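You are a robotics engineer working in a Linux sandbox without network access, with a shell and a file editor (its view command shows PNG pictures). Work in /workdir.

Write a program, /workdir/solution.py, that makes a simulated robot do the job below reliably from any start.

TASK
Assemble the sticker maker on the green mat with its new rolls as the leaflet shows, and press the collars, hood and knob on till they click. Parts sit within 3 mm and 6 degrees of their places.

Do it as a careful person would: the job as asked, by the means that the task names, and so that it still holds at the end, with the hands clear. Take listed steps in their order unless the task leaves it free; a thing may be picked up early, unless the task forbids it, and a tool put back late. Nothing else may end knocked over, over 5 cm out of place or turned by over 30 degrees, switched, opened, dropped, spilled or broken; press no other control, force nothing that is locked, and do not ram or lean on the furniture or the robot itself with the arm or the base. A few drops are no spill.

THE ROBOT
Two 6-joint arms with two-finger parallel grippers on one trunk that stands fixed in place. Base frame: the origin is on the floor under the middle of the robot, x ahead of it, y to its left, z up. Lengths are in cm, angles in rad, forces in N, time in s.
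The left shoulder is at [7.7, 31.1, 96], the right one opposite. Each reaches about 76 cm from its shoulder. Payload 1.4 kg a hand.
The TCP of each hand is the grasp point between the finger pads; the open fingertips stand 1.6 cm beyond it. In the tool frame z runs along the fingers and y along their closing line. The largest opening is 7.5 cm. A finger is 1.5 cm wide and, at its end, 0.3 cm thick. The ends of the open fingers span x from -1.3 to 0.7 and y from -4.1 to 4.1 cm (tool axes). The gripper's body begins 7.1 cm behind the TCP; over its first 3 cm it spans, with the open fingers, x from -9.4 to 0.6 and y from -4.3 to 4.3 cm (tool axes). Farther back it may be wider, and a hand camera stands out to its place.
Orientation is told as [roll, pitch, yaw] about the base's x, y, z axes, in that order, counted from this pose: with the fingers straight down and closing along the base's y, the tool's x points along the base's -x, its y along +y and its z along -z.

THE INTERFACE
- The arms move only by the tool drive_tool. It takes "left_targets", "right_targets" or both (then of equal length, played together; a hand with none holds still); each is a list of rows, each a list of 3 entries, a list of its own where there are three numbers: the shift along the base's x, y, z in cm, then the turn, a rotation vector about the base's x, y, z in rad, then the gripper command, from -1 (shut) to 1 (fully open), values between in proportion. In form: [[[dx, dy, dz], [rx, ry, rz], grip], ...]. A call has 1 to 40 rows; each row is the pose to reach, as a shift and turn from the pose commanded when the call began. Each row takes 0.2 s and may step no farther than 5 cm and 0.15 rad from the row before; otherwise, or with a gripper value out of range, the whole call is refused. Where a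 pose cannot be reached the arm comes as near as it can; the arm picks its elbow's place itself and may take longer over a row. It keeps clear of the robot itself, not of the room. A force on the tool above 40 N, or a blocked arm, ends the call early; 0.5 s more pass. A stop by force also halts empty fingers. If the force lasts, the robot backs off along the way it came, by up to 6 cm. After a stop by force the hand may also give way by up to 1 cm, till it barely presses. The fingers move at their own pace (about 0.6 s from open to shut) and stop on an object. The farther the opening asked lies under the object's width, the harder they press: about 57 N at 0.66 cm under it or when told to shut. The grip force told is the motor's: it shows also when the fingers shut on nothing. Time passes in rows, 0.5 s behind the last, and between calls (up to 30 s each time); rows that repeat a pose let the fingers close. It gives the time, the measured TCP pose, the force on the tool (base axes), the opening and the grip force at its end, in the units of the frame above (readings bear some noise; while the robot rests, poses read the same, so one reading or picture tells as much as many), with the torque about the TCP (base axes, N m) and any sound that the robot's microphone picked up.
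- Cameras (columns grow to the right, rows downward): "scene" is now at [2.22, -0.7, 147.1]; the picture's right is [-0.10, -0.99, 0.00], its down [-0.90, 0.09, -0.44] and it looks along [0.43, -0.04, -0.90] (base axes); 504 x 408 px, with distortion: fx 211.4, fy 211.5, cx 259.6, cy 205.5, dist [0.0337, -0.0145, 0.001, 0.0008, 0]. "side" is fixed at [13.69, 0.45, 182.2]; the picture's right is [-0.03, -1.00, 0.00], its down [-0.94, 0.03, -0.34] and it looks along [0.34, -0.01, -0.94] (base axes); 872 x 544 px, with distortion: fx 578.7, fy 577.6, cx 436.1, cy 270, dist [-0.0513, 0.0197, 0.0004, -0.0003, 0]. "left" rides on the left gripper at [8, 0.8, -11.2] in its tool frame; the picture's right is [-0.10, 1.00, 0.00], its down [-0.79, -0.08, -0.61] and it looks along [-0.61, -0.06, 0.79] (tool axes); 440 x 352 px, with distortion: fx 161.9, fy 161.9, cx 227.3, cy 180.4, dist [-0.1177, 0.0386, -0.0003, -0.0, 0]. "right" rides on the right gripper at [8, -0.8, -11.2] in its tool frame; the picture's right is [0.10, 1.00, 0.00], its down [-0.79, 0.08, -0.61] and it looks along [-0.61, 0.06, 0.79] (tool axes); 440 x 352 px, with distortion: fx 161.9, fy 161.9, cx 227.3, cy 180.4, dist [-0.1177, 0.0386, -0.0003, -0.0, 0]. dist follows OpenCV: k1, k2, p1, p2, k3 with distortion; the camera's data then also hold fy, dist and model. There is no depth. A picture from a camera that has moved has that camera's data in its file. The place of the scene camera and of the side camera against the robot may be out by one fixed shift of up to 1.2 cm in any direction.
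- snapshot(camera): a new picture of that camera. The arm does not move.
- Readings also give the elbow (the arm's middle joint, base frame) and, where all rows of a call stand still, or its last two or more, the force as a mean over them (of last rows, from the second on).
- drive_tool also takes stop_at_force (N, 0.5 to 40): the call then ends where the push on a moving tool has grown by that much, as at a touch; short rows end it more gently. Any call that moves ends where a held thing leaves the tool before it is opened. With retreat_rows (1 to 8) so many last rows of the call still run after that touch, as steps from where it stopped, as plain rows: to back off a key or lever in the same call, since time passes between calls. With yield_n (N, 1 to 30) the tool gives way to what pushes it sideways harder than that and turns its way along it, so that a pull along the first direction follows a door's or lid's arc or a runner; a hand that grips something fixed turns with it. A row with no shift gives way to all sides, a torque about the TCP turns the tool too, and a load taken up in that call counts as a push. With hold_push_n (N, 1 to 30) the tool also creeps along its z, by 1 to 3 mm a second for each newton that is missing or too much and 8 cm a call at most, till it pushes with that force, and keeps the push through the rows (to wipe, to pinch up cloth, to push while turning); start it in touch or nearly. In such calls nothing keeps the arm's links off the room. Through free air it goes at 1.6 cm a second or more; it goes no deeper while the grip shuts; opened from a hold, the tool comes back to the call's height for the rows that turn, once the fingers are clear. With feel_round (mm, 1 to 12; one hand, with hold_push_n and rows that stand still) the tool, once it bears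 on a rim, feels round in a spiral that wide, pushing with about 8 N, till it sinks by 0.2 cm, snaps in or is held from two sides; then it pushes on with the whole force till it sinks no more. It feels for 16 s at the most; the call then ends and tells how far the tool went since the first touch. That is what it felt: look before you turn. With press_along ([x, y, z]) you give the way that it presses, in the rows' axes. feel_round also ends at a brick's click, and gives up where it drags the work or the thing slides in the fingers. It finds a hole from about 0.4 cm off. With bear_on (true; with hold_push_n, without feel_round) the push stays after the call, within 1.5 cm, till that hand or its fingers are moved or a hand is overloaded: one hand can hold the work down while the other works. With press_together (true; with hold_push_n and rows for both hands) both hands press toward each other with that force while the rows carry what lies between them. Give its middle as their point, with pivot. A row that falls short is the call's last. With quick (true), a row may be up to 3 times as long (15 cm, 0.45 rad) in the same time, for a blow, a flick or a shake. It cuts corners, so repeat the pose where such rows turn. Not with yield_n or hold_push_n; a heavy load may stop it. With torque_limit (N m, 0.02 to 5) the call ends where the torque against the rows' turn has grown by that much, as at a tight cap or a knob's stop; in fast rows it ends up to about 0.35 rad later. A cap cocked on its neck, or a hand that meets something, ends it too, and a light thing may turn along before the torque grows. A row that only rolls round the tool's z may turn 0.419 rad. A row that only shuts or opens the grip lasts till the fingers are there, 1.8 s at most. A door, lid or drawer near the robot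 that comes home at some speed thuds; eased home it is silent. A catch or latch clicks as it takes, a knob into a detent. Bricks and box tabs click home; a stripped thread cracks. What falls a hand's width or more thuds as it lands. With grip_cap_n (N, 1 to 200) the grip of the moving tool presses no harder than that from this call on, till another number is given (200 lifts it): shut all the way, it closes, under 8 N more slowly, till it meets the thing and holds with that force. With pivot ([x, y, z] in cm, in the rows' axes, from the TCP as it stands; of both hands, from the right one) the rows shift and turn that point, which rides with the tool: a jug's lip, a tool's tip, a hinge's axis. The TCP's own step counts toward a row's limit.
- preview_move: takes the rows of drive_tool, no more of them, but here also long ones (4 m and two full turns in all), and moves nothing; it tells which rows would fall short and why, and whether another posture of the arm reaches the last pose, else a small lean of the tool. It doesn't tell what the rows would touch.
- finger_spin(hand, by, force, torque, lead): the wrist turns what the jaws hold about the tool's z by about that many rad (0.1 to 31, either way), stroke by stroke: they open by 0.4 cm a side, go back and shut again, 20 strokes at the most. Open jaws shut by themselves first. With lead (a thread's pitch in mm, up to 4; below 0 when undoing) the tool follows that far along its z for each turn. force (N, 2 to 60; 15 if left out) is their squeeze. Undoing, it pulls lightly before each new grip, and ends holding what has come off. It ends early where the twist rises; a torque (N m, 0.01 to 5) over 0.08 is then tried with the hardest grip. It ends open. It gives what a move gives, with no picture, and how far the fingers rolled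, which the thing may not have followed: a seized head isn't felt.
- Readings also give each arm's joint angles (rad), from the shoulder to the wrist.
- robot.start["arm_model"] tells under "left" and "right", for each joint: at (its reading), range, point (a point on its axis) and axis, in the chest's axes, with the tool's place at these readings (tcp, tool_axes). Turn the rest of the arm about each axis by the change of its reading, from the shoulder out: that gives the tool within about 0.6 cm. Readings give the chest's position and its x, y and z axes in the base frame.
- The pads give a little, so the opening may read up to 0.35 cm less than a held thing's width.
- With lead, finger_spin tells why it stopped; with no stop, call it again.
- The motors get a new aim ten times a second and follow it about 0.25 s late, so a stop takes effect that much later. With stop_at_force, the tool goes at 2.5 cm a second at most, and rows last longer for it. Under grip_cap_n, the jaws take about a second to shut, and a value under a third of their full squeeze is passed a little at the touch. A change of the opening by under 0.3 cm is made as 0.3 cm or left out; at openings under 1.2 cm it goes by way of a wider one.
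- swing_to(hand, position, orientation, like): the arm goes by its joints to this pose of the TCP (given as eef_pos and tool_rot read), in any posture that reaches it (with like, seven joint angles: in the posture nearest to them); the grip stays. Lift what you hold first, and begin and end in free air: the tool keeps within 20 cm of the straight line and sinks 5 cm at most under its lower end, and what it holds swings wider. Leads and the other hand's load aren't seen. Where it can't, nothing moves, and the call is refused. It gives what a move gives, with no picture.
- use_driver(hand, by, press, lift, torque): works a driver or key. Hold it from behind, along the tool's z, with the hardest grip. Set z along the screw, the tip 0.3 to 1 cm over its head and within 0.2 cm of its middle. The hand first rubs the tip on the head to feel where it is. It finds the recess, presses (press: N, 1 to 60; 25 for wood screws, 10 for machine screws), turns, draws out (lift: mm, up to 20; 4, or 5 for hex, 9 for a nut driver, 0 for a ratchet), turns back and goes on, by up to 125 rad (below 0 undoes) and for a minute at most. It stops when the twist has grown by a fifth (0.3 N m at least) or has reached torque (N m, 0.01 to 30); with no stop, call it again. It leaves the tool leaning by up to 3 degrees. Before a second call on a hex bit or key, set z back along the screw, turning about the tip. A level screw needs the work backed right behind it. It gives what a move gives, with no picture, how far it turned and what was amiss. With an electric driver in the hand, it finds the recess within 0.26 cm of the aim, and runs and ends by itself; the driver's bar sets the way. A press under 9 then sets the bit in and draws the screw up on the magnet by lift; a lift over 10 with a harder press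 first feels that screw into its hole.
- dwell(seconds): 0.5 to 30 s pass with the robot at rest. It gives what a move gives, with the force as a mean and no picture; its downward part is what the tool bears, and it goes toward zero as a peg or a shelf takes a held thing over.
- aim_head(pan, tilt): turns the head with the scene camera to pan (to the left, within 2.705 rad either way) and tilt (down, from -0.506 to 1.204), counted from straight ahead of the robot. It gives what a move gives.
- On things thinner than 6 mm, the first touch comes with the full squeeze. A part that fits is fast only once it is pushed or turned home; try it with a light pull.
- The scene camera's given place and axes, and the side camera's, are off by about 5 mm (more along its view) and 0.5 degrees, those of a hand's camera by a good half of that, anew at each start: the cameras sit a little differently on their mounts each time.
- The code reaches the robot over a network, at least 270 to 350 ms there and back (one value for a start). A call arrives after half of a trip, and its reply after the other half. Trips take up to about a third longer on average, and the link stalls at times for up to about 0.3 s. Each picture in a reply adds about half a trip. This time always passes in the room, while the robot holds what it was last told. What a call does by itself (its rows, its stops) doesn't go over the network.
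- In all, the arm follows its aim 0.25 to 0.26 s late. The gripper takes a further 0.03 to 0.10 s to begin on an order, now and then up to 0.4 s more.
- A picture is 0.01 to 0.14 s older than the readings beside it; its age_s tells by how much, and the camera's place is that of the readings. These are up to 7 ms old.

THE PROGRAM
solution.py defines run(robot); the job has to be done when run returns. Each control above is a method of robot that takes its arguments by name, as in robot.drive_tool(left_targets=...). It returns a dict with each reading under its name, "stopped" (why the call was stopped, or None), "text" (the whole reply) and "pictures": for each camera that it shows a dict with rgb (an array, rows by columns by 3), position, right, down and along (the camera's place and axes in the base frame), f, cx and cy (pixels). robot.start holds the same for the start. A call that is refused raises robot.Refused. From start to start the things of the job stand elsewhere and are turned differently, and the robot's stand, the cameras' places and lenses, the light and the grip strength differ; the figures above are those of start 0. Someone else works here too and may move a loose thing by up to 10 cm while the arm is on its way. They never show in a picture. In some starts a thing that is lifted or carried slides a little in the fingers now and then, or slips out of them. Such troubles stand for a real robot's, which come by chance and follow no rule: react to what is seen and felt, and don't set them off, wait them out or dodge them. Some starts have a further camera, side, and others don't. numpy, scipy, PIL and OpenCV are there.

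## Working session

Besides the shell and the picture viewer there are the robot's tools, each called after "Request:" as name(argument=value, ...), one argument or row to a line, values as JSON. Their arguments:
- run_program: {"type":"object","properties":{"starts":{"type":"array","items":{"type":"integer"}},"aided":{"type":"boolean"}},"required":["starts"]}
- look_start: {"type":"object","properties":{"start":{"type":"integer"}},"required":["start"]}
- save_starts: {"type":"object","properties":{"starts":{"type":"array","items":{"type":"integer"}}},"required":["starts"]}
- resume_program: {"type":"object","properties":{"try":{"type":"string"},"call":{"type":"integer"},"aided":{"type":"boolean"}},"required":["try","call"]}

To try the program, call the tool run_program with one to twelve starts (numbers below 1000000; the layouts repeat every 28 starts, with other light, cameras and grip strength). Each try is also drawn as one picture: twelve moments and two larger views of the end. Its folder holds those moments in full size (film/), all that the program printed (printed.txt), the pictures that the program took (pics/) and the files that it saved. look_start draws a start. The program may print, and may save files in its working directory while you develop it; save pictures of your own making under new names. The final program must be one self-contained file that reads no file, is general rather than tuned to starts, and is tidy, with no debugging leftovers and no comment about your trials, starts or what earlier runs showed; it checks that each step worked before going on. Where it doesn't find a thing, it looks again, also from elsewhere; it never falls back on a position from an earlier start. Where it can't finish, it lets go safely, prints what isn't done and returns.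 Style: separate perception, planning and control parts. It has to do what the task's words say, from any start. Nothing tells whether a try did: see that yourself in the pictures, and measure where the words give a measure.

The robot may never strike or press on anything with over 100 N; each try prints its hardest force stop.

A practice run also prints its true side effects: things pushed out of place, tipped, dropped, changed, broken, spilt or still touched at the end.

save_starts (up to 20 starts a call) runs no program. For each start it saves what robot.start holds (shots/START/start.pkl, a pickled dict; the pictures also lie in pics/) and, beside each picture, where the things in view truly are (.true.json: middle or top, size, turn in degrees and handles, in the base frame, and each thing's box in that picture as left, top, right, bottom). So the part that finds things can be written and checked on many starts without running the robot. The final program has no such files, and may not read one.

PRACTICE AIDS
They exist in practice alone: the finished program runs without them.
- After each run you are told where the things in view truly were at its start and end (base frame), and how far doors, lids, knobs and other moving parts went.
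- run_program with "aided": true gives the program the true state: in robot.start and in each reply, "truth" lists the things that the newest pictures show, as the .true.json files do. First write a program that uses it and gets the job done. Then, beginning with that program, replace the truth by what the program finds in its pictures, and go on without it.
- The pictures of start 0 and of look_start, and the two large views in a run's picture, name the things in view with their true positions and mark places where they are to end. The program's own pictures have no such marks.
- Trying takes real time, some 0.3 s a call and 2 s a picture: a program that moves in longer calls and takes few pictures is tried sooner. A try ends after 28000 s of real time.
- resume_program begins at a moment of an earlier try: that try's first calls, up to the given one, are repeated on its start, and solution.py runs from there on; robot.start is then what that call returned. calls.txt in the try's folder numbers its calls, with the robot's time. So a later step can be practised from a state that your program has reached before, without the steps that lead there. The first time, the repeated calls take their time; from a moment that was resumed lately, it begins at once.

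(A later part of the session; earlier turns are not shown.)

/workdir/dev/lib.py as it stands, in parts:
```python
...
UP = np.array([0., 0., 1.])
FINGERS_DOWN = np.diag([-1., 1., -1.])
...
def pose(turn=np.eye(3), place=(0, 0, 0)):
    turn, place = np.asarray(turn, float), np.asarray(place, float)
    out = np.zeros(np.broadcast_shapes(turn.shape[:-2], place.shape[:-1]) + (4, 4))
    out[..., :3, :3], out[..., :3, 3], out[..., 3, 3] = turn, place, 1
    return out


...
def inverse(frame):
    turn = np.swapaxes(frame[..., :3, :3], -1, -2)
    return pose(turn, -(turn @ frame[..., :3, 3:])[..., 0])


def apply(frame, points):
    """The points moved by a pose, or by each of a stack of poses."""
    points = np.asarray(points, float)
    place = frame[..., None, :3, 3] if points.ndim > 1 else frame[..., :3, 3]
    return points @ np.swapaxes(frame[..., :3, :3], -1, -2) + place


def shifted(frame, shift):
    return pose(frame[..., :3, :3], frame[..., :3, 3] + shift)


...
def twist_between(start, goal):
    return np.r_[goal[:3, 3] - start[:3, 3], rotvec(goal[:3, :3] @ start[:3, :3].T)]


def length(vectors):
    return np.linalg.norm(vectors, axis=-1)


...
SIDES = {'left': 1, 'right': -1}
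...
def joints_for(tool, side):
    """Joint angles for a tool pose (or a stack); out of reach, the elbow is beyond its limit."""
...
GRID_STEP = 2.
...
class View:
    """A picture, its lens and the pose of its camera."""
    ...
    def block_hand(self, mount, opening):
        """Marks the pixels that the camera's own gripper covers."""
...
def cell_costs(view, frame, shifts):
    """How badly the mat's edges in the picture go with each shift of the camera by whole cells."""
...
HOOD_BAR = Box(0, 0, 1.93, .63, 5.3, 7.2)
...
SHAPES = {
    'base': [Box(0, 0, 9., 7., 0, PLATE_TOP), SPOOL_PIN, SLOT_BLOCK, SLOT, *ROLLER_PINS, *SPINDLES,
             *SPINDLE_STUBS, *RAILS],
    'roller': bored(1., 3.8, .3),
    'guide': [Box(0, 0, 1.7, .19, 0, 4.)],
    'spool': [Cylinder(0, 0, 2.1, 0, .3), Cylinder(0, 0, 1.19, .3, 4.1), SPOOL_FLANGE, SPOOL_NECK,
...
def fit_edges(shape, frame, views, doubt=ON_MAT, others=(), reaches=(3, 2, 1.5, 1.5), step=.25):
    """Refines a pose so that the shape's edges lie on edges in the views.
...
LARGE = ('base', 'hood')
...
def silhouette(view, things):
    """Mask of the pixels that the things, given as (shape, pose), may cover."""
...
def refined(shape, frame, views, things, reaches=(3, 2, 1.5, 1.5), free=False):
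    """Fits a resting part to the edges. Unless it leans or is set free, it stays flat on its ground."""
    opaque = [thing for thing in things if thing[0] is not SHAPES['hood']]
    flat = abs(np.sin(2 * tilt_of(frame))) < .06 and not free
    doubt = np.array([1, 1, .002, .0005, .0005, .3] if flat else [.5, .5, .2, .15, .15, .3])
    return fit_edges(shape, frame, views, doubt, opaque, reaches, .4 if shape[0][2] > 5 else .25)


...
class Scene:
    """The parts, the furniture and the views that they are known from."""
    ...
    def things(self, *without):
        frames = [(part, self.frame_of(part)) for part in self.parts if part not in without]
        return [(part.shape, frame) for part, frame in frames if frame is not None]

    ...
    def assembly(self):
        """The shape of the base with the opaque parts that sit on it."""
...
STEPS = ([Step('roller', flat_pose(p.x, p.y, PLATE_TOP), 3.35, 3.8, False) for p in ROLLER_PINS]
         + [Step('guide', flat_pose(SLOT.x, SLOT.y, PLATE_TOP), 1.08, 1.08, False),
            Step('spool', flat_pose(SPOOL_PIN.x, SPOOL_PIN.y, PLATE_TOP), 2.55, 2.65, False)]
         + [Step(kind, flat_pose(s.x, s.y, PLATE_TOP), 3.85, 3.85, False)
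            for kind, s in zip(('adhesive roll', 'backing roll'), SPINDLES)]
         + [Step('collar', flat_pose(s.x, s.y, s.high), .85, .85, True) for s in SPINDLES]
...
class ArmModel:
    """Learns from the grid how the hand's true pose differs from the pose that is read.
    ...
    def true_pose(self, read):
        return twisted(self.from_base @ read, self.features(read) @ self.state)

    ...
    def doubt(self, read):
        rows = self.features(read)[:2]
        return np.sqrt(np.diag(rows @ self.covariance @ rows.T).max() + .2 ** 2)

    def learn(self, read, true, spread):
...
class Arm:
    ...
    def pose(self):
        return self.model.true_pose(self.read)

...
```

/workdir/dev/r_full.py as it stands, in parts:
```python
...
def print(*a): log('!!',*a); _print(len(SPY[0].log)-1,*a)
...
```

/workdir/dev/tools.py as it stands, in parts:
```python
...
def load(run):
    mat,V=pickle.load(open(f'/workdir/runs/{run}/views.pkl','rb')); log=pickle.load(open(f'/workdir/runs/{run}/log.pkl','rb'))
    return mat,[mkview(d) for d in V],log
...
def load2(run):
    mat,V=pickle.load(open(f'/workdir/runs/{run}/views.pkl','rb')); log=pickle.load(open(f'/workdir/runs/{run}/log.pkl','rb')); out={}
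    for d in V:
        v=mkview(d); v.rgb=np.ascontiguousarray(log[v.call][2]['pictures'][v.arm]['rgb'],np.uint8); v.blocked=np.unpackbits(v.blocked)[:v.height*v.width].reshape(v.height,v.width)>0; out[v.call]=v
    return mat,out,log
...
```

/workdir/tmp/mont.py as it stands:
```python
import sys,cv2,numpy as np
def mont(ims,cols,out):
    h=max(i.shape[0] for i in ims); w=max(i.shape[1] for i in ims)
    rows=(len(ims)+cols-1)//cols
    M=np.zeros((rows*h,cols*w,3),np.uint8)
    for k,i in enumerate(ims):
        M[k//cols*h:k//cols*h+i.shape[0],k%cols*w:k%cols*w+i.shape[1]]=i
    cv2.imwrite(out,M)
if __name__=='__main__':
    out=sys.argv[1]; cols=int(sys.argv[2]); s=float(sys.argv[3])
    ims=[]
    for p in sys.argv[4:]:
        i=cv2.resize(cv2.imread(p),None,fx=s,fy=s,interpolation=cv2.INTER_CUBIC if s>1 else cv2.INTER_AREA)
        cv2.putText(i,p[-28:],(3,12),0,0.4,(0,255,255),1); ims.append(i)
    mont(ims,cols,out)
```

View /workdir/tmp/a.png

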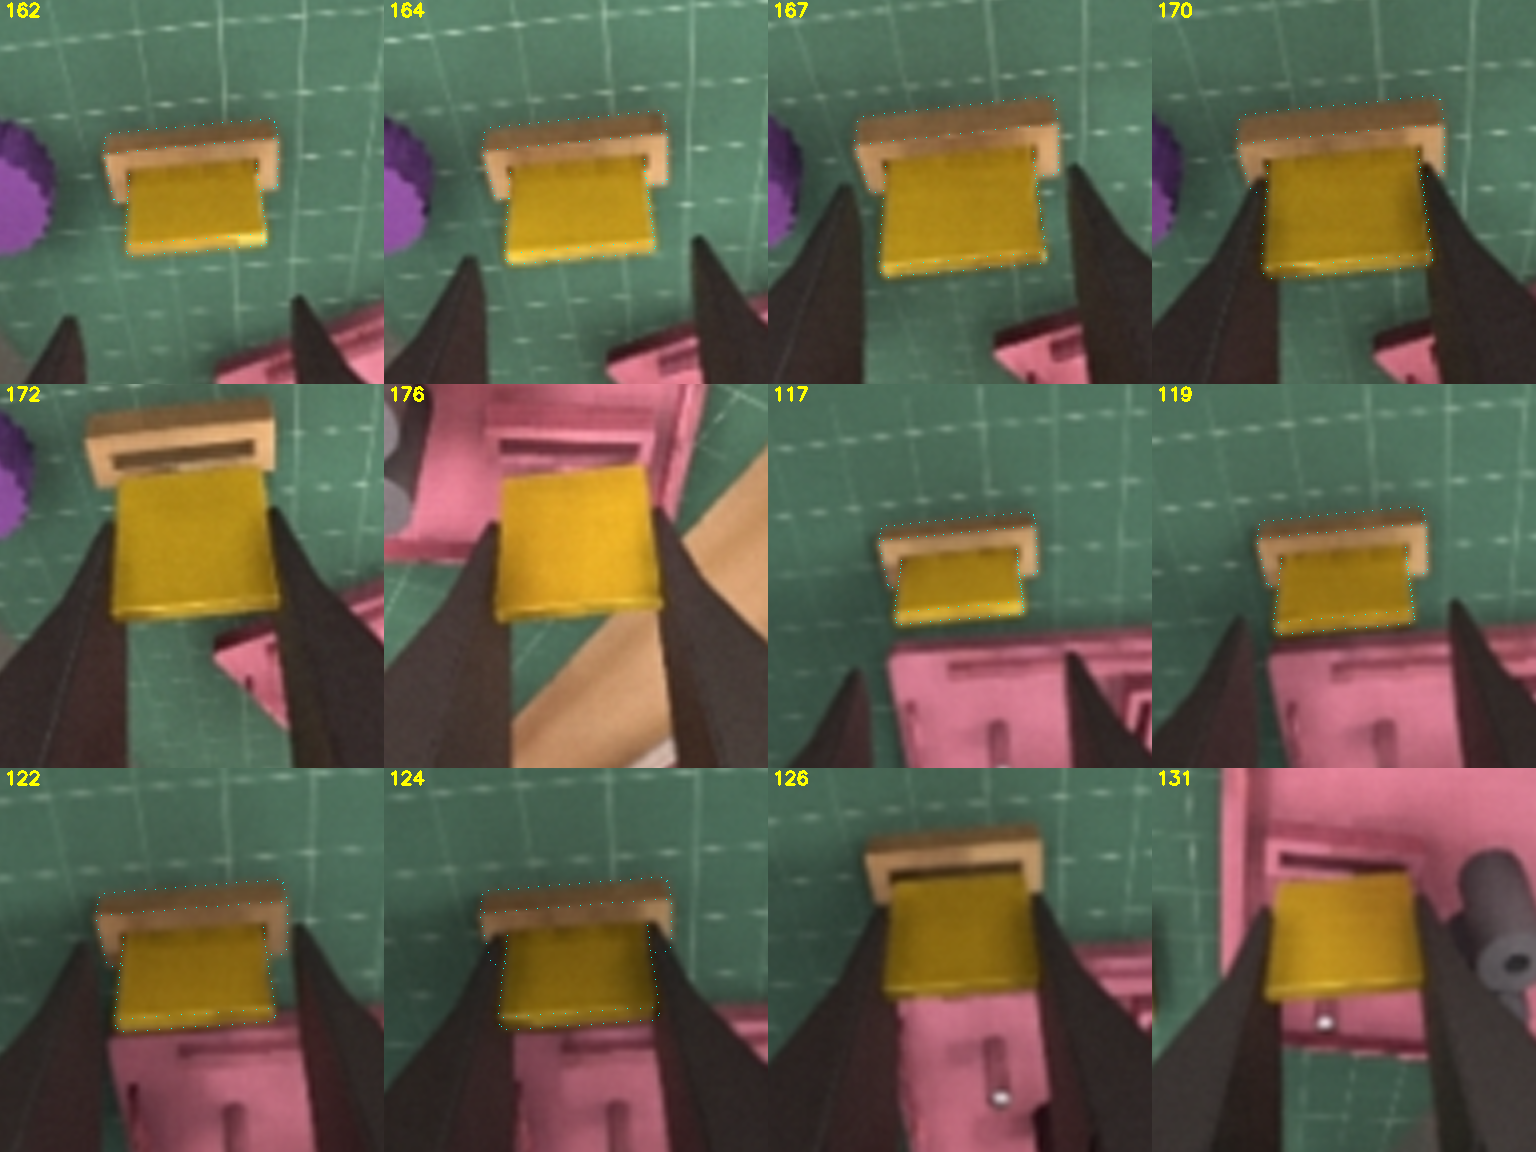

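```bash
cd /workdir/dev; cat slides.py; python slides.py 021; python slides.py 022; python slides.py 020; cat > t38.py <<'E'
from tools import *
def prof(v,kind,held):
    others=[(SHAPES[k],f) for k,f in v.things if f is not None and k!='hood']
    from_world=v.mount@inverse(v.frame); g=from_world[:3,:3]@-UP
    w=copy(v); w.frame=v.mount; others=[(s,from_world@f) for s,f in others]
    out=[]
    for d in np.arange(0,1.3,.2):
        f=fit_edges(SHAPES[kind],shifted(held,g*d),[w],np.array([.03,.02,.03,.003,.01,.003]),others,(1.5,1.5),.5 if kind in LARGE else .2)
        out.append(f.support)
    return np.array(out)
def one(run):
    mat,V,log=load2(run); o=''
    for c,v in V.items():
        if v.load:
            v.blocked[:]=False; v.block_hand(v.mount,v.width_)
            p=prof(v,*v.load)
            if p.max()>p[0]+.04: o+='%s %d %s %s\n'%(run,c,v.load[0],p)
    return o+'%s %d views'%(run,sum(bool(v.load) for v in V.values()))
if __name__=='__main__':
    from multiprocessing import Pool
    for o in Pool(2).imap(one,sorted(os.path.basename(p) for p in glob.glob('/workdir/runs/02[12]_*'))): print(o,flush=True)
E
python t38.py
```

```text
import re,sys,glob
for f in sorted(sum([glob.glob(f'/workdir/runs/{a}*/log.txt') for a in sys.argv[1:]],[])):
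    kind=None; was=False
    for l in open(f):
        if 'LEG' in l: kind=l.split()[2]; was=False
        m=re.search(r'inhand.*T\((\S+) (\S+) (\S+) t(\d+)/(\d+)',l)
        if m:
            x,y,z,a,b=map(float,m.groups()); bad=abs(z)>2.2 or max(abs(x),abs(y))>3.5 or abs(a-b)>2.5
            if bad and not was: print(f.split('/')[3],kind,l.strip())
            was=bad
        if 'slipped' in l: print(f.split('/')[3],kind,l.strip())
021_start11 guide 102    inhand [1.2 0.2 4.3 | 0.1 7.5 0.1] 0.71>0.86/0.85 n54 w3.31 T(-0.7 0.0 2.7 t1/0)
021_start11 collar 264    inhand [-0.1 0.1 -0.9 | 0.1 -3.4 0.1] 0.60>0.64/0.62 n44 w2.28 T(2.0 -0.2 -2.2 t1/28)
021_start11 collar 315    inhand [0.8 -0.0 -1.8 | 0.0 -2.6 0.0] 0.67>0.72/0.68 n44 w2.28 T(1.5 -1.8 -2.7 t0/23)
021_start11 collar 341    inhand [-0.0 0.0 -1.3 | 0.1 -5.1 0.0] 0.70>0.75/0.69 n39 w2.24 T(1.6 -1.8 -2.2 t0/22)
021_start11 collar 365    inhand [0.0 0.0 -0.6 | 0.2 -2.5 0.1] 0.68>0.74/0.60 n42 w2.24 T(2.1 -2.1 -3.8 t1/22)
021_start11 collar 387    inhand [0.3 0.2 -1.1 | 0.2 -2.2 0.1] 0.72>0.75/0.58 n44 w2.28 T(1.9 -1.7 -3.0 t0/24)
021_start14 guide 117    inhand [-6.1 -0.0 -1.1 | 0.1 -11.5 -0.2] 0.46>0.72/0.79 n50 w3.30 T(-2.1 0.6 7.1 t13/1)
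021_start14 guide 134 !! Note: the guide slipped out of the fingers.
021_start7 guide 132 !! Note: the guide slipped out of the fingers.
021_start8 guide 128    inhand [-0.8 0.2 -3.2 | -0.1 -6.8 0.1] 0.49>0.90/0.83 n55 w3.30 T(-4.6 -0.1 6.7 t9/1)
022_start2 adhesive 178 !! Note: the adhesive roll slipped out of the fingers.
022_start3 adhesive 228    inhand [-0.0 -0.1 0.1 | -0.1 0.1 0.0] 0.80>0.80/0.85 n110 w4.90 T(25.0 -12.3 41.3 t4/3) OFFGRID
022_start3 adhesive 247    inhand [-1.2 -0.1 0.0 | 0.3 -3.5 -0.1] 0.89>0.92/0.85 n108 w4.90 T(-0.5 -0.3 0.3 t4/1)
022_start3 collar 468    inhand [0.3 -0.0 -0.4 | 0.0 -0.9 0.0] 0.64>0.65/0.66 n45 w2.27 T(-1.5 -1.8 4.5 t0/6)
022_start3 collar 530    inhand [0.1 0.0 -0.2 | 0.1 -0.1 -0.3] 0.85>0.86/0.93 n37 w2.27 T(-8.6 -7.9 -5.6 t6/6) OFFGRID
022_start5 roller 128    inhand [-1.1 0.0 0.7 | -0.2 0.1 -0.2] 0.85>0.87/0.54 n36 w1.86 T(1.9 -0.6 -1.7 t179/1)
022_start5 roller 145    inhand [0.9 0.3 -0.5 | -0.2 1.0 0.0] 0.61>0.59/0.71 n46 w1.82 T(1.3 -0.9 0.2 t179/1)
022_start5 guide 334    inhand [3.0 0.6 -3.1 | 0.5 7.0 -0.8] 0.44>0.45/0.48 n55 w3.27 T(-10.9 0.6 9.8 t1/1)
022_start6 guide 216    inhand [-2.1 -0.7 -5.5 | 0.2 -21.1 -0.0] 0.12>0.64/0.34 n55 w3.28 T(-1.1 1.2 -1.6 t3/0)
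022_start8 hood 309    inhand [3.7 -0.1 4.5 | 0.2 1.0 -0.2] 0.20>0.49/0.59 n161 w1.34 T(1.8 1.4 -9.3 t2/2)
022_start8 hood 364 !! Note: the hood slipped out of the fingers.multiprocessing.pool.RemoteTraceback: 
"""
Traceback (most recent call last):
  File "/workdir/dev/t38.py", line 15, in one
    v.blocked[:]=False; v.block_hand(v.mount,v.width_)
                                             ^^^^^^^^
AttributeError: 'View' object has no attribute 'width_'. Did you mean: 'width'?
"""

The above exception was the direct cause of the following exception:

Traceback (most recent call last):
  File "/workdir/dev/t38.py", line 21, in <module>
    for o in Pool(2).imap(one,sorted(os.path.basename(p) for p in glob.glob('/workdir/runs/02[12]_*'))): print(o,flush=True)
             ~~~~~~~~~~~~^^^^^^^^^^^^^^^^^^^^^^^^^^^^^^^^^^^^^^^^^^^^^^^^^^^^^^^^^^^^^^^^^^^^^^^^^^^^^^
AttributeError: 'View' object has no attribute 'width_'
```

```bash
cd /workdir; for r in 021_start7 021_start8 021_start14 021_start11 022_start1 022_start2 022_start3 022_start7 022_start8; do echo == $r; awk '/LEG guide/{f=1} /LEG spool/{f=0} f' runs/$r/log.txt | grep -v -e 'refit base' -e 'press ' -e hover -e grasp -e pushed| head -22 | cut -c1-150; done
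```

```text
== 021_start7
 102 LEG guide right c4.7 w3.4 take y-0 p5 [-10.48  -6.01] t0 put y-0 p5 [ 1.9 -5.6] t0 
 105    refit guide [-0.5 0.5 0.0 | 0.0 0.0 1.1] 0.74 n63 T(0.2 -0.5 0.0 t0/0) 
 107    refit guide [-0.1 -0.6 0.0 | -0.0 0.0 -1.5] 0.60 n65 T(0.4 0.1 0.0 t0/0) 
 112    refit guide [0.2 0.6 -0.0 | 0.0 -0.0 -1.0] 0.61 n72 T(0.2 -0.5 0.0 t0/0) 
 114    held [-0.8 1.1 -2.2 | -0.1 -0.0 -0.3] [0.0 0.0 0.0 | 0.0 0.0 0.0] 3.3
 116    inhand [1.4 -0.1 1.6 | 0.0 4.7 -0.2] 0.71>0.72/0.65 n50 w3.30 T(0.2 -1.7 -0.3 t1/0) 
 118    inhand [-2.7 -0.5 4.2 | 0.0 1.6 -0.2] 0.70>0.80/0.65 n49 w3.30 T(0.1 -0.3 0.2 t1/1) 
 120    inhand [0.3 -0.4 4.7 | -0.0 7.2 -0.1] 0.62>0.82/0.65 n52 w3.30 T(0.3 -0.8 -0.6 t0/0) 
 120 !! The guide has slid in the fingers.
 123    touch [1.6 0.6 8.0 | 0.2 0.3 0.1]
 124    lowered [1.6 0.7 6.2 | 0.1 0.0 0.1]
 126    pressed [1.4 1.0 6.0 | 0.1 -0.8 0.0]
 129    seated guide [0.3 -0.2 13.2 | 0.6 0.8 0.6] 0.41 n66 T(-22.5 1.5 -25.1 t109/1)  [0.19, 0.41, 0.41, 0.36, 0.4, 0.27]
 132 !! Note: the guide slipped out of the fingers.
 140 !! Cannot go on: there is no way to take the guide to its place
 141 !! LEFT ['guide', 'spool', 'adhesive roll', 'backing roll', 'collar', 'collar', 'hood', 'knob']
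 141 cpu 18
== 021_start8
 108 LEG guide left c4.8 w3.4 take y-0 p10 [-10.48  -6.  ] t0 put y-30 p10 [-0.05 -0.16] t0 
 110    refit guide [-0.7 0.2 0.0 | -0.0 0.0 -0.3] 0.72 n74 T(0.5 -0.1 -0.0 t0/0) 
 112    refit guide [0.3 0.0 -0.0 | 0.0 -0.0 0.4] 0.66 n78 T(0.2 -0.1 0.0 t0/0) 
 116    refit guide [-0.1 -0.2 -0.0 | 0.0 -0.0 0.0] 0.57 n86 T(0.2 0.1 0.0 t0/0) 
 118    held [0.9 0.8 0.9 | -0.1 0.1 -0.5] [0.0 0.0 0.0 | 0.0 0.0 0.0] 3.3
 120    inhand [-1.0 -0.3 5.2 | 0.2 4.8 -0.3] 0.67>0.75/0.78 n57 w3.30 T(0.6 -1.0 -0.4 t0/0) 
 122    inhand [-2.0 -0.3 5.1 | -0.1 3.8 -0.0] 0.74>0.74/0.78 n58 w3.30 T(0.0 -0.6 -0.4 t0/0) 
 125    inhand [-0.7 -0.2 6.8 | -0.2 8.7 -0.1] 0.68>0.83/0.78 n61 w3.30 T(-0.4 -1.0 0.2 t0/0) 
 125 !! The guide has slid in the fingers.
 125 !! Note: the hold on the guide has to be planned anew.
 128    inhand [-0.8 0.2 -3.2 | -0.1 -6.8 0.1] 0.49>0.90/0.83 n55 w3.30 T(-4.6 -0.1 6.7 t9/1) 
 128 !! The guide has slid in the fingers.
 131    inhand [0.8 -0.1 -1.6 | -0.0 -0.7 -0.1] 0.70>0.72/0.90 n56 w3.30 T(-2.8 -0.6 3.3 t2/0) 
 137    refit guide [0.8 -1.6 -0.0 | 0.0 0.0 0.7] 0.38 n75 T(20.9 0.2 -12.0 t109/0) 
 137 LEG guide left c4.8 w3.4 take y1 p10 [-10.48  -6.17] t0 put y-30 p10 [-0.04 -0.15] t0 
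 139    refit guide [-0.7 -0.5 -0.0 | 0.0 0.0 -0.7] 0.37 n65 T(21.6 0.7 -12.0 t109/0) 
 139 !! Note: the guide is not where it was.
 146 !! Cannot go on: there is no way to take the guide to its place
 147 !! LEFT ['guide', 'spool', 'adhesive roll', 'backing roll', 'collar', 'collar', 'hood', 'knob']
 147 cpu 18
== 021_start14
 101 LEG guide right c4.6 w3.4 take y0 p0 [-10.48  -5.99] t0 put y-0 p0 [ 1.92 -5.63] t0 
 103    refit guide [-0.4 -0.0 0.0 | -0.0 0.0 0.7] 0.59 n59 T(0.1 -0.3 0.0 t0/0) 
 105    refit guide [-0.4 -0.3 0.0 | -0.0 0.0 0.4] 0.63 n62 T(0.5 -0.0 0.0 t0/0) 
 108    refit guide [0.1 -0.1 -0.0 | -0.0 0.0 -0.4] 0.65 n63 T(0.4 0.1 0.0 t0/0) 
 110    held [-0.1 0.0 -1.1 | 0.3 -0.1 1.4] [0.0 0.0 0.0 | 0.0 0.0 0.0] 3.3
 112    inhand [1.7 0.3 -1.7 | 0.1 0.5 -0.1] 0.72>0.75/0.67 n49 w3.30 T(0.4 -0.2 0.0 t0/0) 
 114    inhand [1.9 -0.1 6.9 | -0.2 12.3 0.1] 0.67>0.79/0.67 n59 w3.30 T(0.3 0.6 -0.1 t0/0) 
 114 !! The guide has slid in the fingers.
 114 !! Note: the hold on the guide has to be planned anew.
 117    inhand [-6.1 -0.0 -1.1 | 0.1 -11.5 -0.2] 0.46>0.72/0.79 n50 w3.30 T(-2.1 0.6 7.1 t13/1) 
 117 !! The guide has slid in the fingers.
 117 !! Note: the hold on the guide has to be planned anew.
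 120    inhand [0.6 0.1 -1.4 | -0.0 -0.2 -0.0] 0.68>0.69/0.72 n50 w3.30 T(-3.9 -0.0 5.3 t2/1) 
 122    inhand [1.3 0.3 2.4 | 0.1 5.3 -0.0] 0.74>0.84/0.72 n54 w3.30 T(-3.7 0.7 5.5 t1/0) 
 122 !! The guide has slid in the fingers.
 125    touch [-0.3 -0.5 7.9 | 0.1 0.2 0.0]
 126    lowered [-0.1 -0.2 3.3 | 0.1 -0.2 0.0]
 128    pressed [0.6 -1.1 3.1 | -0.2 -0.3 -0.1]
 131    seated guide [-0.1 -2.1 18.8 | -0.7 0.3 -0.1] 0.37 n73 T(-26.1 1.2 -36.7 t90/1)  [0.19, 0.21, 0.26, 0.37, 0.37, 0.33]
 134 !! Note: the guide slipped out of the fingers.
 142 !! Cannot go on: there is no way to take the guide to its place
 143 !! LEFT ['guide', 'spool', 'adhesive roll', 'backing roll', 'collar', 'collar', 'hood', 'knob']
== 021_start11
  84 LEG guide right c4.7 w3.4 take y0 p5 [-10.47  -6.01] t0 put y-0 p5 [ 1.92 -5.6 ] t0 
  87    refit guide [-0.8 0.1 0.0 | -0.0 0.0 -0.5] 0.70 n71 T(1.6 -1.0 0.0 t0/0) 
  89    refit guide [0.1 -0.0 0.0 | -0.0 0.0 0.4] 0.63 n74 T(1.5 -1.0 -0.0 t0/0) 
  92    refit guide [0.3 0.0 -0.0 | -0.0 -0.0 -0.3] 0.61 n83 T(1.2 -1.0 0.0 t0/0) 
  94    held [-0.7 0.7 -0.5 | -0.0 -0.2 1.5] [0.0 0.0 0.0 | 0.0 0.0 0.0] 3.31
  96    inhand [3.3 -0.1 2.6 | -0.2 9.2 -0.1] 0.74>0.70/0.71 n56 w3.31 T(1.6 -1.8 0.1 t0/0) 
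  98    inhand [-1.6 -0.6 2.6 | 0.2 1.4 -0.4] 0.72>0.85/0.71 n50 w3.31 T(1.2 0.2 -0.4 t1/1) 
  98 !! The guide has slid in the fingers.
 102    inhand [1.2 0.2 4.3 | 0.1 7.5 0.1] 0.71>0.86/0.85 n54 w3.31 T(-0.7 0.0 2.7 t1/0) 
 102 !! The guide has slid in the fingers.
 105    touch [1.0 0.3 9.4 | 0.0 -0.0 -0.0]
 108    lowered [0.8 0.6 4.6 | 0.1 -0.4 0.0]
 110    pressed [0.8 0.8 2.0 | 0.2 -0.2 -0.1]
 113    seated guide [-0.3 -0.7 0.2 | -0.2 -0.5 -0.3] 0.88 n50 T(1.3 0.6 -0.2 t0/1)  [0.88, 0.65, 0.52, 0.51, 0.29, 0.32]
== 022_start1
 105 LEG guide right c4.7 w3.4 take y-0 p5 [-10.47  -5.99] t0 put y-0 p5 [ 1.91 -5.59] t0 
 108    refit guide [-0.8 -0.1 0.0 | -0.0 0.0 -0.2] 0.72 n62 T(0.5 0.0 0.0 t0/0) 
 110    refit guide [0.1 -0.1 0.0 | -0.0 0.0 0.2] 0.66 n64 T(0.5 0.1 -0.0 t0/0) 
 113    refit guide [0.3 -0.0 -0.0 | -0.0 -0.0 -0.1] 0.63 n82 T(0.1 0.1 0.0 t0/0) 
 115    held [0.1 1.4 -0.5 | -0.0 0.2 -0.5] [0.0 0.0 0.0 | 0.0 0.0 0.0] 3.28
 117    inhand [-0.1 -0.3 1.3 | -0.2 1.9 0.1] 0.70>0.75/0.71 n58 w3.28 T(0.5 -1.7 0.3 t0/0) 
 119    inhand [2.0 -0.8 4.8 | -0.3 18.5 -0.0] 0.53>0.58/0.71 n66 w3.28 T(0.7 -1.8 -0.3 t0/0) 
 121    inhand [0.1 -0.7 6.3 | -0.1 16.2 -0.2] 0.50>0.65/0.71 n65 w3.28 T(0.6 -1.4 0.1 t0/0) 
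 124    touch [0.7 0.5 10.9 | 0.3 -0.0 -0.0]
 132    touch [1.3 0.8 10.8 | 0.3 -0.4 0.1]
 139    touch [1.3 1.0 10.9 | 0.3 -0.5 -0.1]
 145    inhand [3.4 -0.6 2.2 | -0.6 5.0 -0.1] 0.61>0.49/0.71 n66 w3.28 T(0.4 -1.1 -0.7 t0/0) 
 148    touch [1.3 0.4 10.5 | 0.4 -0.4 -0.2]
 155    touch [1.7 1.3 10.5 | 0.2 -0.4 -0.1]
 162    touch [-0.2 -0.0 10.6 | 0.2 -0.1 0.0]
 167    inhand [4.6 -0.7 4.9 | -0.0 30.8 0.0] 0.58>0.82/0.71 n68 w3.28 T(1.2 -1.4 -0.3 t0/0) 
 170    touch [1.6 0.8 10.4 | 0.3 -0.4 0.1]
 179    touch [-0.1 1.2 9.5 | 0.2 -0.2 -0.1]
 182    lowered [-0.6 0.7 1.7 | 0.0 0.2 -0.0]
 184    pressed [-0.5 0.3 1.5 | 0.0 0.1 -0.0]
 187    seated guide [-0.3 -0.3 -2.9 | -0.2 -0.9 -0.3] 0.87 n44 T(-0.3 0.2 2.9 t4/1)  [0.87, 0.58, 0.46, 0.48, 0.36, 0.28]
== 022_start2
  87 LEG guide right c4.6 w3.4 take y0 p0 [-10.47  -6.01] t0 put y-0 p0 [ 1.88 -5.59] t0 
  90    refit guide [-0.9 0.1 0.0 | -0.0 0.0 0.8] 0.54 n59 T(-0.4 1.0 -0.0 t0/0) 
  92    refit guide [0.1 -0.3 0.0 | -0.0 0.0 0.3] 0.53 n62 T(-0.5 1.3 -0.0 t0/0) 
  96    refit guide [0.1 0.4 0.0 | 0.0 0.0 -1.2] 0.66 n68 T(-0.5 0.9 -0.0 t0/0) 
  98    held [-0.3 0.8 -1.3 | 0.0 0.2 0.9] [0.0 0.0 0.0 | 0.0 0.0 0.0] 3.28
 100    inhand [3.0 -0.1 8.5 | -0.1 15.0 0.2] 0.54>0.80/0.89 n56 w3.28 T(-0.6 0.5 0.4 t0/0) 
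 102    inhand [-1.2 -0.4 5.4 | 0.1 4.5 -0.2] 0.63>0.76/0.89 n47 w3.28 T(-0.5 -0.8 0.0 t1/0) 
 104    inhand [2.9 -0.2 3.6 | -0.1 8.9 0.0] 0.63>0.77/0.89 n50 w3.28 T(-0.3 -1.0 -0.1 t1/1) 
 107    touch [-0.5 0.3 7.8 | 0.1 0.0 -0.0]
 108    lowered [-0.3 0.0 0.2 | 0.1 0.0 -0.0]
 108    pressed [-0.3 0.0 0.2 | 0.1 0.0 -0.0]
 111    seated guide [0.2 -0.3 -1.0 | 0.2 0.3 0.0] 0.82 n41 T(-0.4 0.3 1.0 t0/0)  [0.82, 0.6, 0.58, 0.46, 0.39, 0.34]
== 022_start3
 149 LEG guide left c4.9 w3.4 take y-0 p5 [-10.48  -6.02] t0 put y-104 p5 [-0.95  8.98] t0 
 151    refit guide [-0.6 0.4 0.0 | 0.0 0.0 0.3] 0.71 n62 T(0.5 -0.2 -0.0 t0/0) 
 153    refit guide [0.3 0.1 0.0 | 0.0 0.0 -1.0] 0.72 n76 T(0.2 -0.3 -0.0 t0/0) 
 158    refit guide [0.3 -0.3 -0.0 | 0.0 -0.0 0.7] 0.62 n84 T(-0.1 0.0 0.0 t0/0) 
 160    held [-0.6 0.0 -0.9 | 0.0 0.0 -1.0] [0.0 0.0 0.0 | 0.0 0.0 0.0] 3.3
 162    inhand [1.7 -0.8 -6.2 | -0.2 -2.3 -0.1] 0.55>0.74/0.62 n66 w3.30 T(-0.3 0.2 0.1 t0/0) 
 164    inhand [-0.7 -0.3 2.1 | -0.1 21.3 -0.0] 0.47>0.72/0.62 n75 w3.30 T(-0.9 0.3 0.2 t0/0) 
 168    inhand [2.0 0.5 -1.2 | 0.2 20.5 -0.3] 0.45>0.67/0.62 n75 w3.30 T(-0.6 -0.0 -0.3 t1/1) 
 171    touch [1.5 -0.6 9.5 | -0.3 -0.5 0.0]
 174    lowered [1.4 -0.6 2.7 | -0.2 -0.4 0.0]
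 176    pressed [1.6 -1.1 1.2 | -0.0 -0.3 -0.1]
 179    seated guide [-0.4 -0.3 -1.0 | 0.0 -0.3 -0.0] 0.85 n47 T(0.0 0.4 1.0 t0/0)  [0.85, 0.61, 0.6, 0.4, 0.33, 0.3]
== 022_start7
 120 LEG guide right c4.7 w3.4 take y-0 p5 [-10.48  -6.01] t0 put y-0 p5 [ 1.89 -5.59] t0 
 123    refit guide [-0.7 0.3 0.0 | -0.0 0.0 0.3] 0.64 n62 T(0.4 -0.4 -0.0 t0/0) 
 125    refit guide [-0.0 -0.2 0.0 | -0.0 0.0 -0.5] 0.61 n66 T(0.4 -0.2 -0.0 t0/0) 
 130    refit guide [0.1 -0.2 -0.0 | -0.0 -0.0 0.6] 0.55 n71 T(0.2 -0.1 -0.0 t0/0) 
 132    held [0.7 -1.1 0.1 | -0.2 0.1 -1.5] [0.0 0.0 0.0 | 0.0 0.0 0.0] 3.3
 134    inhand [-3.4 -0.7 0.1 | -0.4 -8.5 0.4] 0.35>0.75/0.43 n60 w3.30 T(0.3 1.1 -0.2 t1/1) 
 136    inhand [-5.7 0.7 9.2 | 0.2 13.1 -0.5] 0.61>0.73/0.43 n66 w3.30 T(0.7 1.8 -0.4 t0/0) 
 140    inhand [0.7 -0.5 -1.1 | -0.2 5.7 -0.3] 0.62>0.50/0.43 n65 w3.30 T(0.2 2.1 0.3 t0/0) 
 143    touch [-0.6 -0.8 7.7 | 0.0 0.0 -0.1]
 144    lowered [-0.2 -1.1 1.7 | -0.1 0.1 -0.1]
 146    pressed [0.1 -0.3 0.3 | -0.1 0.2 0.1]
 149    seated guide [0.2 0.5 -0.5 | -0.4 -0.2 -1.4] 0.80 n42 T(-0.1 0.0 0.5 t0/0)  [0.8, 0.57, 0.55, 0.42, 0.31, 0.38]
== 022_start8
 108 LEG guide left c4.8 w3.4 take y0 p10 [-10.48  -6.01] t0 put y-30 p10 [-0.07 -0.06] t0 
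 110    refit guide [-0.6 0.4 0.0 | 0.0 0.0 -0.1] 0.73 n74 T(0.4 -0.2 -0.0 t0/0) 
 112    refit guide [0.5 -0.0 -0.0 | 0.0 -0.0 -0.6] 0.61 n78 T(-0.0 -0.1 -0.0 t0/0) 
 117    refit guide [0.7 -0.1 -0.0 | 0.0 -0.0 0.5] 0.52 n87 T(-0.7 -0.0 0.0 t0/0) 
 119    held [0.6 -0.3 -1.3 | -0.4 0.2 -2.7] [0.0 0.0 0.0 | 0.0 0.0 0.0] 3.3
 121    inhand [-0.5 1.7 -4.7 | 0.3 -10.3 0.4] 0.39>0.73/0.57 n67 w3.30 T(-0.0 0.3 0.5 t1/1) 
 123    inhand [0.6 0.2 1.2 | 0.0 15.8 -0.3] 0.57>0.67/0.57 n74 w3.30 T(0.1 0.0 0.2 t0/0) 
 126    inhand [-5.7 0.4 7.4 | 0.3 5.8 -0.7] 0.77>0.68/0.57 n72 w3.30 T(-0.1 0.3 0.1 t0/0) 
 129    touch [0.1 -0.3 9.8 | -0.3 0.1 0.2]
 132    lowered [0.7 -0.2 2.0 | -0.4 0.2 0.4]
 134    pressed [0.2 0.0 1.5 | -0.5 -0.2 0.4]
 137    seated guide [0.2 0.5 -0.3 | -0.3 -0.3 -0.7] 0.89 n50 T(-0.2 -0.2 0.3 t0/1)  [0.89, 0.65, 0.44, 0.52, 0.51, 0.37]
```

```bash
cd /workdir/dev; sed -i "s/v.blocked\[:\]=False; v.block_hand(v.mount,v.width_)/v.block_hand(v.mount,log[c][2].get(v.arm+'_grip_width') or getattr(v,'width_',None) or log[c-1][2][v.arm+'_grip_width'])/; s/02\[12\]_/022_/" t38.py; time python t38.py
```

```text
022_start0 12 views
022_start1 121 guide [0.49 0.47 0.56 0.49 0.19 0.4  0.17]
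022_start1 32 views
022_start2 25 views
022_start3 44 views
022_start5 172 guide [0.28 0.39 0.35 0.23 0.21 0.14 0.16]
022_start5 174 guide [0.31 0.39 0.34 0.24 0.18 0.12 0.1 ]
022_start5 176 guide [0.31 0.44 0.44 0.38 0.35 0.11 0.11]
022_start5 201 guide [0.39 0.38 0.45 0.41 0.42 0.33 0.15]
022_start5 224 guide [0.32 0.47 0.49 0.33 0.33 0.36 0.12]
022_start5 242 guide [0.34 0.36 0.46 0.36 0.38 0.36 0.11]
022_start5 266 guide [0.35 0.39 0.46 0.4  0.36 0.16 0.13]
022_start5 290 guide [0.33 0.42 0.39 0.38 0.3  0.11 0.08]
022_start5 316 guide [0.33 0.42 0.34 0.46 0.45 0.12 0.32]
022_start5 371 guide [0.22 0.2  0.2  0.26 0.28 0.3  0.31]
022_start5 375 guide [0.27 0.21 0.25 0.21 0.3  0.29 0.39]
022_start5 30 views
022_start6 131 guide [0.43 0.54 0.57 0.5  0.32 0.22 0.2 ]
022_start6 156 guide [0.41 0.51 0.53 0.55 0.31 0.36 0.12]
022_start6 177 guide [0.42 0.54 0.56 0.53 0.36 0.21 0.18]
022_start6 197 guide [0.43 0.45 0.54 0.52 0.21 0.17 0.13]
022_start6 216 guide [0.29 0.47 0.49 0.41 0.32 0.22 0.15]
022_start6 237 guide [0.34 0.48 0.47 0.4  0.4  0.23 0.13]
022_start6 261 guide [0.33 0.41 0.43 0.37 0.3  0.22 0.17]
022_start6 265 guide [0.5  0.49 0.59 0.48 0.34 0.2  0.31]
022_start6 19 views
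022_start7 35 views
022_start8 309 hood [0.24 0.3  0.55 0.66 0.55 0.42 0.3 ]
022_start8 312 hood [0.19 0.26 0.5  0.63 0.53 0.39 0.28]
022_start8 314 hood [0.27 0.29 0.37 0.59 0.57 0.46 0.43]
022_start8 316 hood [0.2  0.23 0.34 0.58 0.58 0.43 0.38]
022_start8 318 hood [0.27 0.23 0.32 0.58 0.57 0.42 0.36]
022_start8 320 hood [0.23 0.26 0.32 0.48 0.52 0.37 0.4 ]
022_start8 322 hood [0.19 0.25 0.37 0.63 0.63 0.49 0.33]
022_start8 324 hood [0.24 0.26 0.34 0.37 0.42 0.36 0.23]
022_start8 328 hood [0.22 0.24 0.22 0.28 0.24 0.28 0.32]
022_start8 333 hood [0.21 0.21 0.21 0.26 0.25 0.28 0.28]
022_start8 335 hood [0.2  0.25 0.21 0.22 0.25 0.22 0.26]
022_start8 337 hood [0.23 0.24 0.23 0.24 0.26 0.26 0.28]
022_start8 339 hood [0.19 0.2  0.22 0.2  0.2  0.25 0.24]
022_start8 343 hood [0.23 0.22 0.25 0.26 0.31 0.31 0.31]
022_start8 348 hood [0.19 0.21 0.19 0.23 0.2  0.24 0.26]
022_start8 350 hood [0.2  0.22 0.22 0.23 0.23 0.26 0.22]
022_start8 354 hood [0.22 0.25 0.26 0.25 0.22 0.27 0.24]
022_start8 358 hood [0.23 0.27 0.23 0.24 0.25 0.3  0.28]
022_start8 363 hood [0.19 0.22 0.25 0.3  0.2  0.26 0.25]
022_start8 48 views
real	0m6.972s
user	0m12.139s
sys	0m0.410s
```

```bash
cd /workdir/dev; cat > t39.py <<'E'
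from tools import *
ims=[]
for run in ('021_start11','022_start7','022_start8'):
    mat,V,log=load2(run); n=0
    for c,v in V.items():
        if v.load and v.load[0]=='hood' and v.things[0][1] is not None and n<5:
            n+=1
            w=log[c-1][2][v.arm+'_grip_width']; v.block_hand(v.mount,w); hand=v.blocked.copy()
            base=v.things[0][1]; sc=Scene(); sc.base.frame=base; used=set()
            for st in STEPS[:8]:
                p=[p for p in sc.parts if p.kind==st.kind and p.seat is None][0]; p.seat=st.seat
            shape=sc.assembly(); H=v.frame@inverse(v.mount)@v.load[1]; o='%s %d grid%d'%(run,c,v.on_grid)
            for sh in (SHAPES['hood'],[HOOD_BAR]):
                v.blocked=hand|silhouette(v,[(sh,H)])
                for off in ((0,0,0),(.2,-.15,0)):
                    f=refined(shape,shifted(base,off),[v],[],(3,2,1.5,1.5)); t=twist_between(base,f.frame)
                    o+=' | %.2f n%d (%.1f %.1f %.1f)'%(f.support,f.count,t[0]*10,t[1]*10,np.degrees(t[5]))
            print(o)
            if n in(2,3,4): ims.append(cv2.resize(v.rgb[...,::-1],None,fx=1.15,fy=1.15))
mont(ims,3,'/workdir/tmp/a.png')
E
python t39.py
```

```text
021_start11 438 grid1 | 0.60 n357 (-0.5 -0.1 0.1) | 0.62 n353 (-0.4 -0.0 0.2) | 0.55 n499 (-0.4 0.0 0.2) | 0.56 n497 (-0.4 0.0 0.2)
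021_start11 440 grid1 | 0.60 n231 (-0.1 0.1 -0.0) | 0.43 n226 (1.3 0.5 0.6) | 0.61 n946 (0.0 0.0 -0.1) | 0.61 n946 (0.0 0.0 -0.1)
021_start11 444 grid1 | 0.42 n96 (0.1 0.0 -0.0) | 0.48 n90 (3.1 -0.9 -0.0) | 0.58 n914 (0.0 -0.4 -0.0) | 0.58 n914 (0.1 -0.4 -0.0)
022_start7 382 grid1 | 0.00 n0 (0.0 0.0 0.0) | 0.00 n0 (2.0 -1.5 0.0) | 0.00 n0 (0.0 0.0 0.0) | 0.00 n0 (2.0 -1.5 0.0)
022_start7 385 grid1 | 0.67 n31 (0.8 0.2 -0.4) | 0.67 n31 (0.8 0.2 -0.4) | 0.58 n781 (0.1 -0.2 0.2) | 0.58 n781 (0.2 -0.2 0.2)
022_start7 391 grid1 | 0.65 n481 (-0.4 -0.3 0.4) | 0.65 n483 (-0.4 -0.3 0.4) | 0.64 n521 (-0.4 -0.3 0.4) | 0.64 n522 (-0.4 -0.3 0.4)
022_start7 393 grid1 | 0.61 n480 (-0.6 -0.2 0.4) | 0.61 n479 (-0.7 -0.2 0.5) | 0.61 n480 (-0.6 -0.2 0.4) | 0.61 n479 (-0.7 -0.2 0.5)
022_start7 413 grid1 | 0.00 n0 (0.0 0.0 0.0) | 0.00 n0 (2.0 -1.5 0.0) | 0.00 n0 (0.0 0.0 0.0) | 0.00 n0 (2.0 -1.5 0.0)
022_start8 307 grid1 | 0.71 n65 (-0.3 -1.7 0.5) | 0.71 n64 (-0.4 -1.8 0.5) | 0.58 n127 (-0.1 -1.0 0.2) | 0.59 n127 (-0.0 -1.1 0.1)
022_start8 309 grid1 | 0.00 n0 (0.0 0.0 0.0) | 0.00 n0 (2.0 -1.5 0.0) | 0.46 n724 (0.1 1.3 0.1) | 0.41 n718 (1.7 1.1 1.3)
```

View /workdir/tmp/a.png

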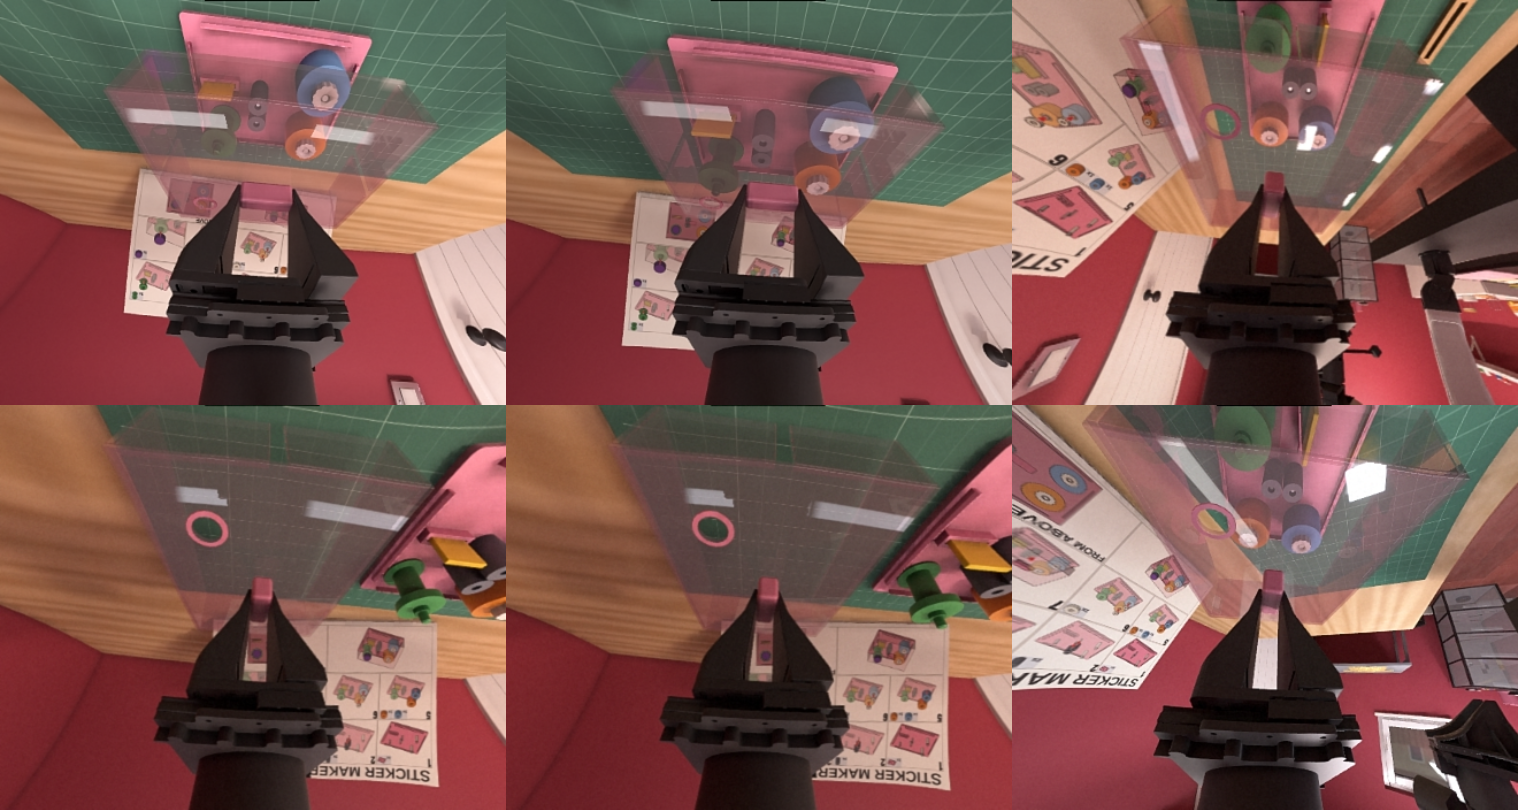

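```bash
cd /workdir/dev; cat t37.py | head -40; sed -n '/^ 43[0-9]/,/^ 45[0-9]/p' ../runs/022_start3/log.txt | cut -c1-160; cat > t40.py <<'E'
from tools import *
import lib
# surprise and edge evidence for every view
def one(run):
    mat,V,log=load2(run); out=[]
    models={n:ArmModel(s,mat) for n,s in SIDES.items()}
    for c,v in V.items():
        r=log[c][2]; m=models[v.arm]; w=getattr(v,'width_',None) or 7.5
        tm=told[run][v.arm]
        read=v.told@inverse(tm); guess=m.true_pose(read)@v.mount; doubt=m.doubt(read)
        if v.on_grid:
            lever=np.array([0,0,12.]); off=apply(v.frame,lever)-apply(guess,lever); ang=length(twist_between(guess,v.frame)[3:])
            v.block_hand(v.mount,w)
            sh=GRID_STEP*np.array([[0,0],[1,0],[-1,0],[0,1],[0,-1.]]); cc=cell_costs(v,v.frame,sh)
            out.append((run,c,doubt,*off,ang,joints_for(read,m.side)[2],*cc))
            m.learn(read,v.frame@inverse(v.mount),np.r_[[.04]*3,[.002]*3])
        else: out.append((run,c,doubt,9,9,9,9,joints_for(read,m.side)[2],0,0,0,0,0))
    return out
runs=sorted(os.path.basename(p) for p in glob.glob('/workdir/runs/022_*'))
told={}
for run in runs:
    st=pickle.load(open(f'/workdir/runs/{run}/log.pkl','rb'))[0][2]; told[run]={}
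    for n in SIDES:
        read=pose(Rotation.from_euler('xyz',st[n+'_tool_rot']).as_matrix()@FINGERS_DOWN,st[n+'_eef_pos']); told[run][n]=inverse(read)@View(st['pictures'][n]).told
from multiprocessing import Pool
R=sum(Pool(2).map(one,runs),[]); pickle.dump(R,open('/workdir/tmp/t40.pkl','wb'))
for r in R:
    if max(abs(r[3]),abs(r[4]))>.6 : print(r[0],r[1],np.array(r[2:]))
print(len(R))
E
python t40.py
```

```text
from tools import *
import lib
mat,V,log=load2('022_start3'); v=V[442]
good=v.frame; v.frame=shifted(good,[.92,.33,1.19]); v.frame[:3,:3]=rotation([-.04,-.035,0])@good[:3,:3]
o=lib.lock_on_grid
def spy(*a):
    f=o(*a); print(twist_between(v.frame,f.frame),'%.2f'%f.share,f.count,f.spread); return f
lib.lock_on_grid=spy
f=register_on_grid(v,.21); print(f[1])
v.frame=good
im=cv2.resize(v.rgb[...,::-1],None,fx=2.5,fy=2.5)
uv,n,s=grid_ridges(v)
for p in uv: cv2.circle(im,tuple(np.round(p*2.5+.75).astype(int)),1,(0,0,255),-1)
P=np.array([[x,y,0] for x in np.arange(-16,17,2.) for y in np.arange(-33,34,2.)])
for p in v.project(P):
    if abs(p).max()<2000: cv2.circle(im,tuple(np.round(p*2.5+.75).astype(int)),3,(0,255,255),1)
cv2.imwrite('/workdir/tmp/a.png',im)
 433    hover [-0.2 -0.6 42.8 | 0.1 -0.2 -0.1]
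 434    touch [0.4 -1.2 34.8 | 0.1 -0.2 -0.1]
 437    lowered [0.1 0.3 -0.7 | 0.1 0.1 -0.1]
 437    pressed [0.1 0.3 -0.7 | 0.1 0.1 -0.1]
 440    seated backing roll [-0.4 -0.2 0.1 | -0.1 0.0 0.0] 0.92 n86 T(0.2 -0.1 -0.3 t0/0)  [0.92, 0.92, 0.35, 0.36, 0.27, 0.24]
 440 LEG collar left c5.1 w2.4 take y-55 p24 [-15.17 -12.57] t1 put y-24 p25 [7.96 1.64] t0 
 442 !! The collar is no longer where it was.
 442 !! Note: the collar has been moved.
 456 LEG collar right c9.7 w2.4 take y62 p4 [-15.07 -12.41] t14 put y40 p-10 [-12. -14.] t0 relay
022_start0 20 [ 1.93  0.37  0.67  0.01  0.1   1.    1.8  52.2  55.8  24.3  20.4 ]
022_start0 51 [0.2  9.   9.   9.   9.   1.32 0.   0.   0.   0.   0.  ]
022_start1 20 [ 1.87 -0.74 -0.31  0.    0.05  1.93  0.9  69.   63.6  23.4  21.9 ]
022_start2 5 [ 1.87 -0.99 -0.49  0.1   0.04  1.95  4.8  88.2  76.5  25.8  27.6 ]
022_start3 5 [  1.84   0.17   0.64   0.02   0.11   1.65   8.1  102.3   85.2   34.8   32.4 ]
022_start3 7 [ 0.36  0.64 -0.59  0.29  0.03  0.68  1.5  19.5  22.2  30.   30.6 ]
022_start3 13 [ 0.24 -0.8   0.19 -0.8   0.02  0.76  0.9  22.5  39.6   5.1   3.6 ]
022_start3 20 [ 1.85  0.22  0.86 -0.04  0.05  1.65  1.5  77.7  69.6  26.1  21.3 ]
022_start3 26 [ 0.27  0.67 -0.11 -0.17  0.02  0.8   0.6  33.   48.    0.6   0.6 ]
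022_start3 228 [0.21 9.   9.   9.   9.   0.48 0.   0.   0.   0.   0.  ]
022_start3 231 [ 0.21 -1.07  0.47 -1.09  0.04  0.68  2.1  68.7  71.4   2.7   2.4 ]
022_start3 442 [ 0.21 -0.89 -0.37 -1.14  0.05  1.63  1.8  75.3  85.2   1.2   3.9 ]
022_start3 480 [  0.2    0.72   0.14   1.06   0.04   1.48   3.6   73.2  103.5    6.9    5.4 ]
022_start3 530 [0.21 9.   9.   9.   9.   1.78 0.   0.   0.   0.   0.  ]
022_start5 20 [ 1.88 -0.25 -0.68  0.11  0.06  1.98  0.3  74.1  65.7  22.2  25.2 ]
022_start6 5 [ 1.83 -0.87  0.43  0.06  0.06  1.39  3.6  60.   52.5  25.8  23.4 ]
022_start7 7 [ 0.39 -0.6  -0.61  0.15  0.02  0.94  1.5  20.7  30.   32.4  35.1 ]
022_start7 369 [0.21 9.   9.   9.   9.   1.57 0.   0.   0.   0.   0.  ]
022_start8 5 [ 1.84  0.98  1.5  -0.06  0.06  1.64  3.3  87.6  69.6  31.5  29.4 ]
022_start8 20 [ 1.84  0.51  1.57 -0.01  0.09  1.65  0.9  93.6  87.   24.9  23.7 ]
022_start8 26 [ 0.27  0.61  0.03 -0.3   0.02  0.87  0.   39.   46.5   0.    0.  ]
1010
```

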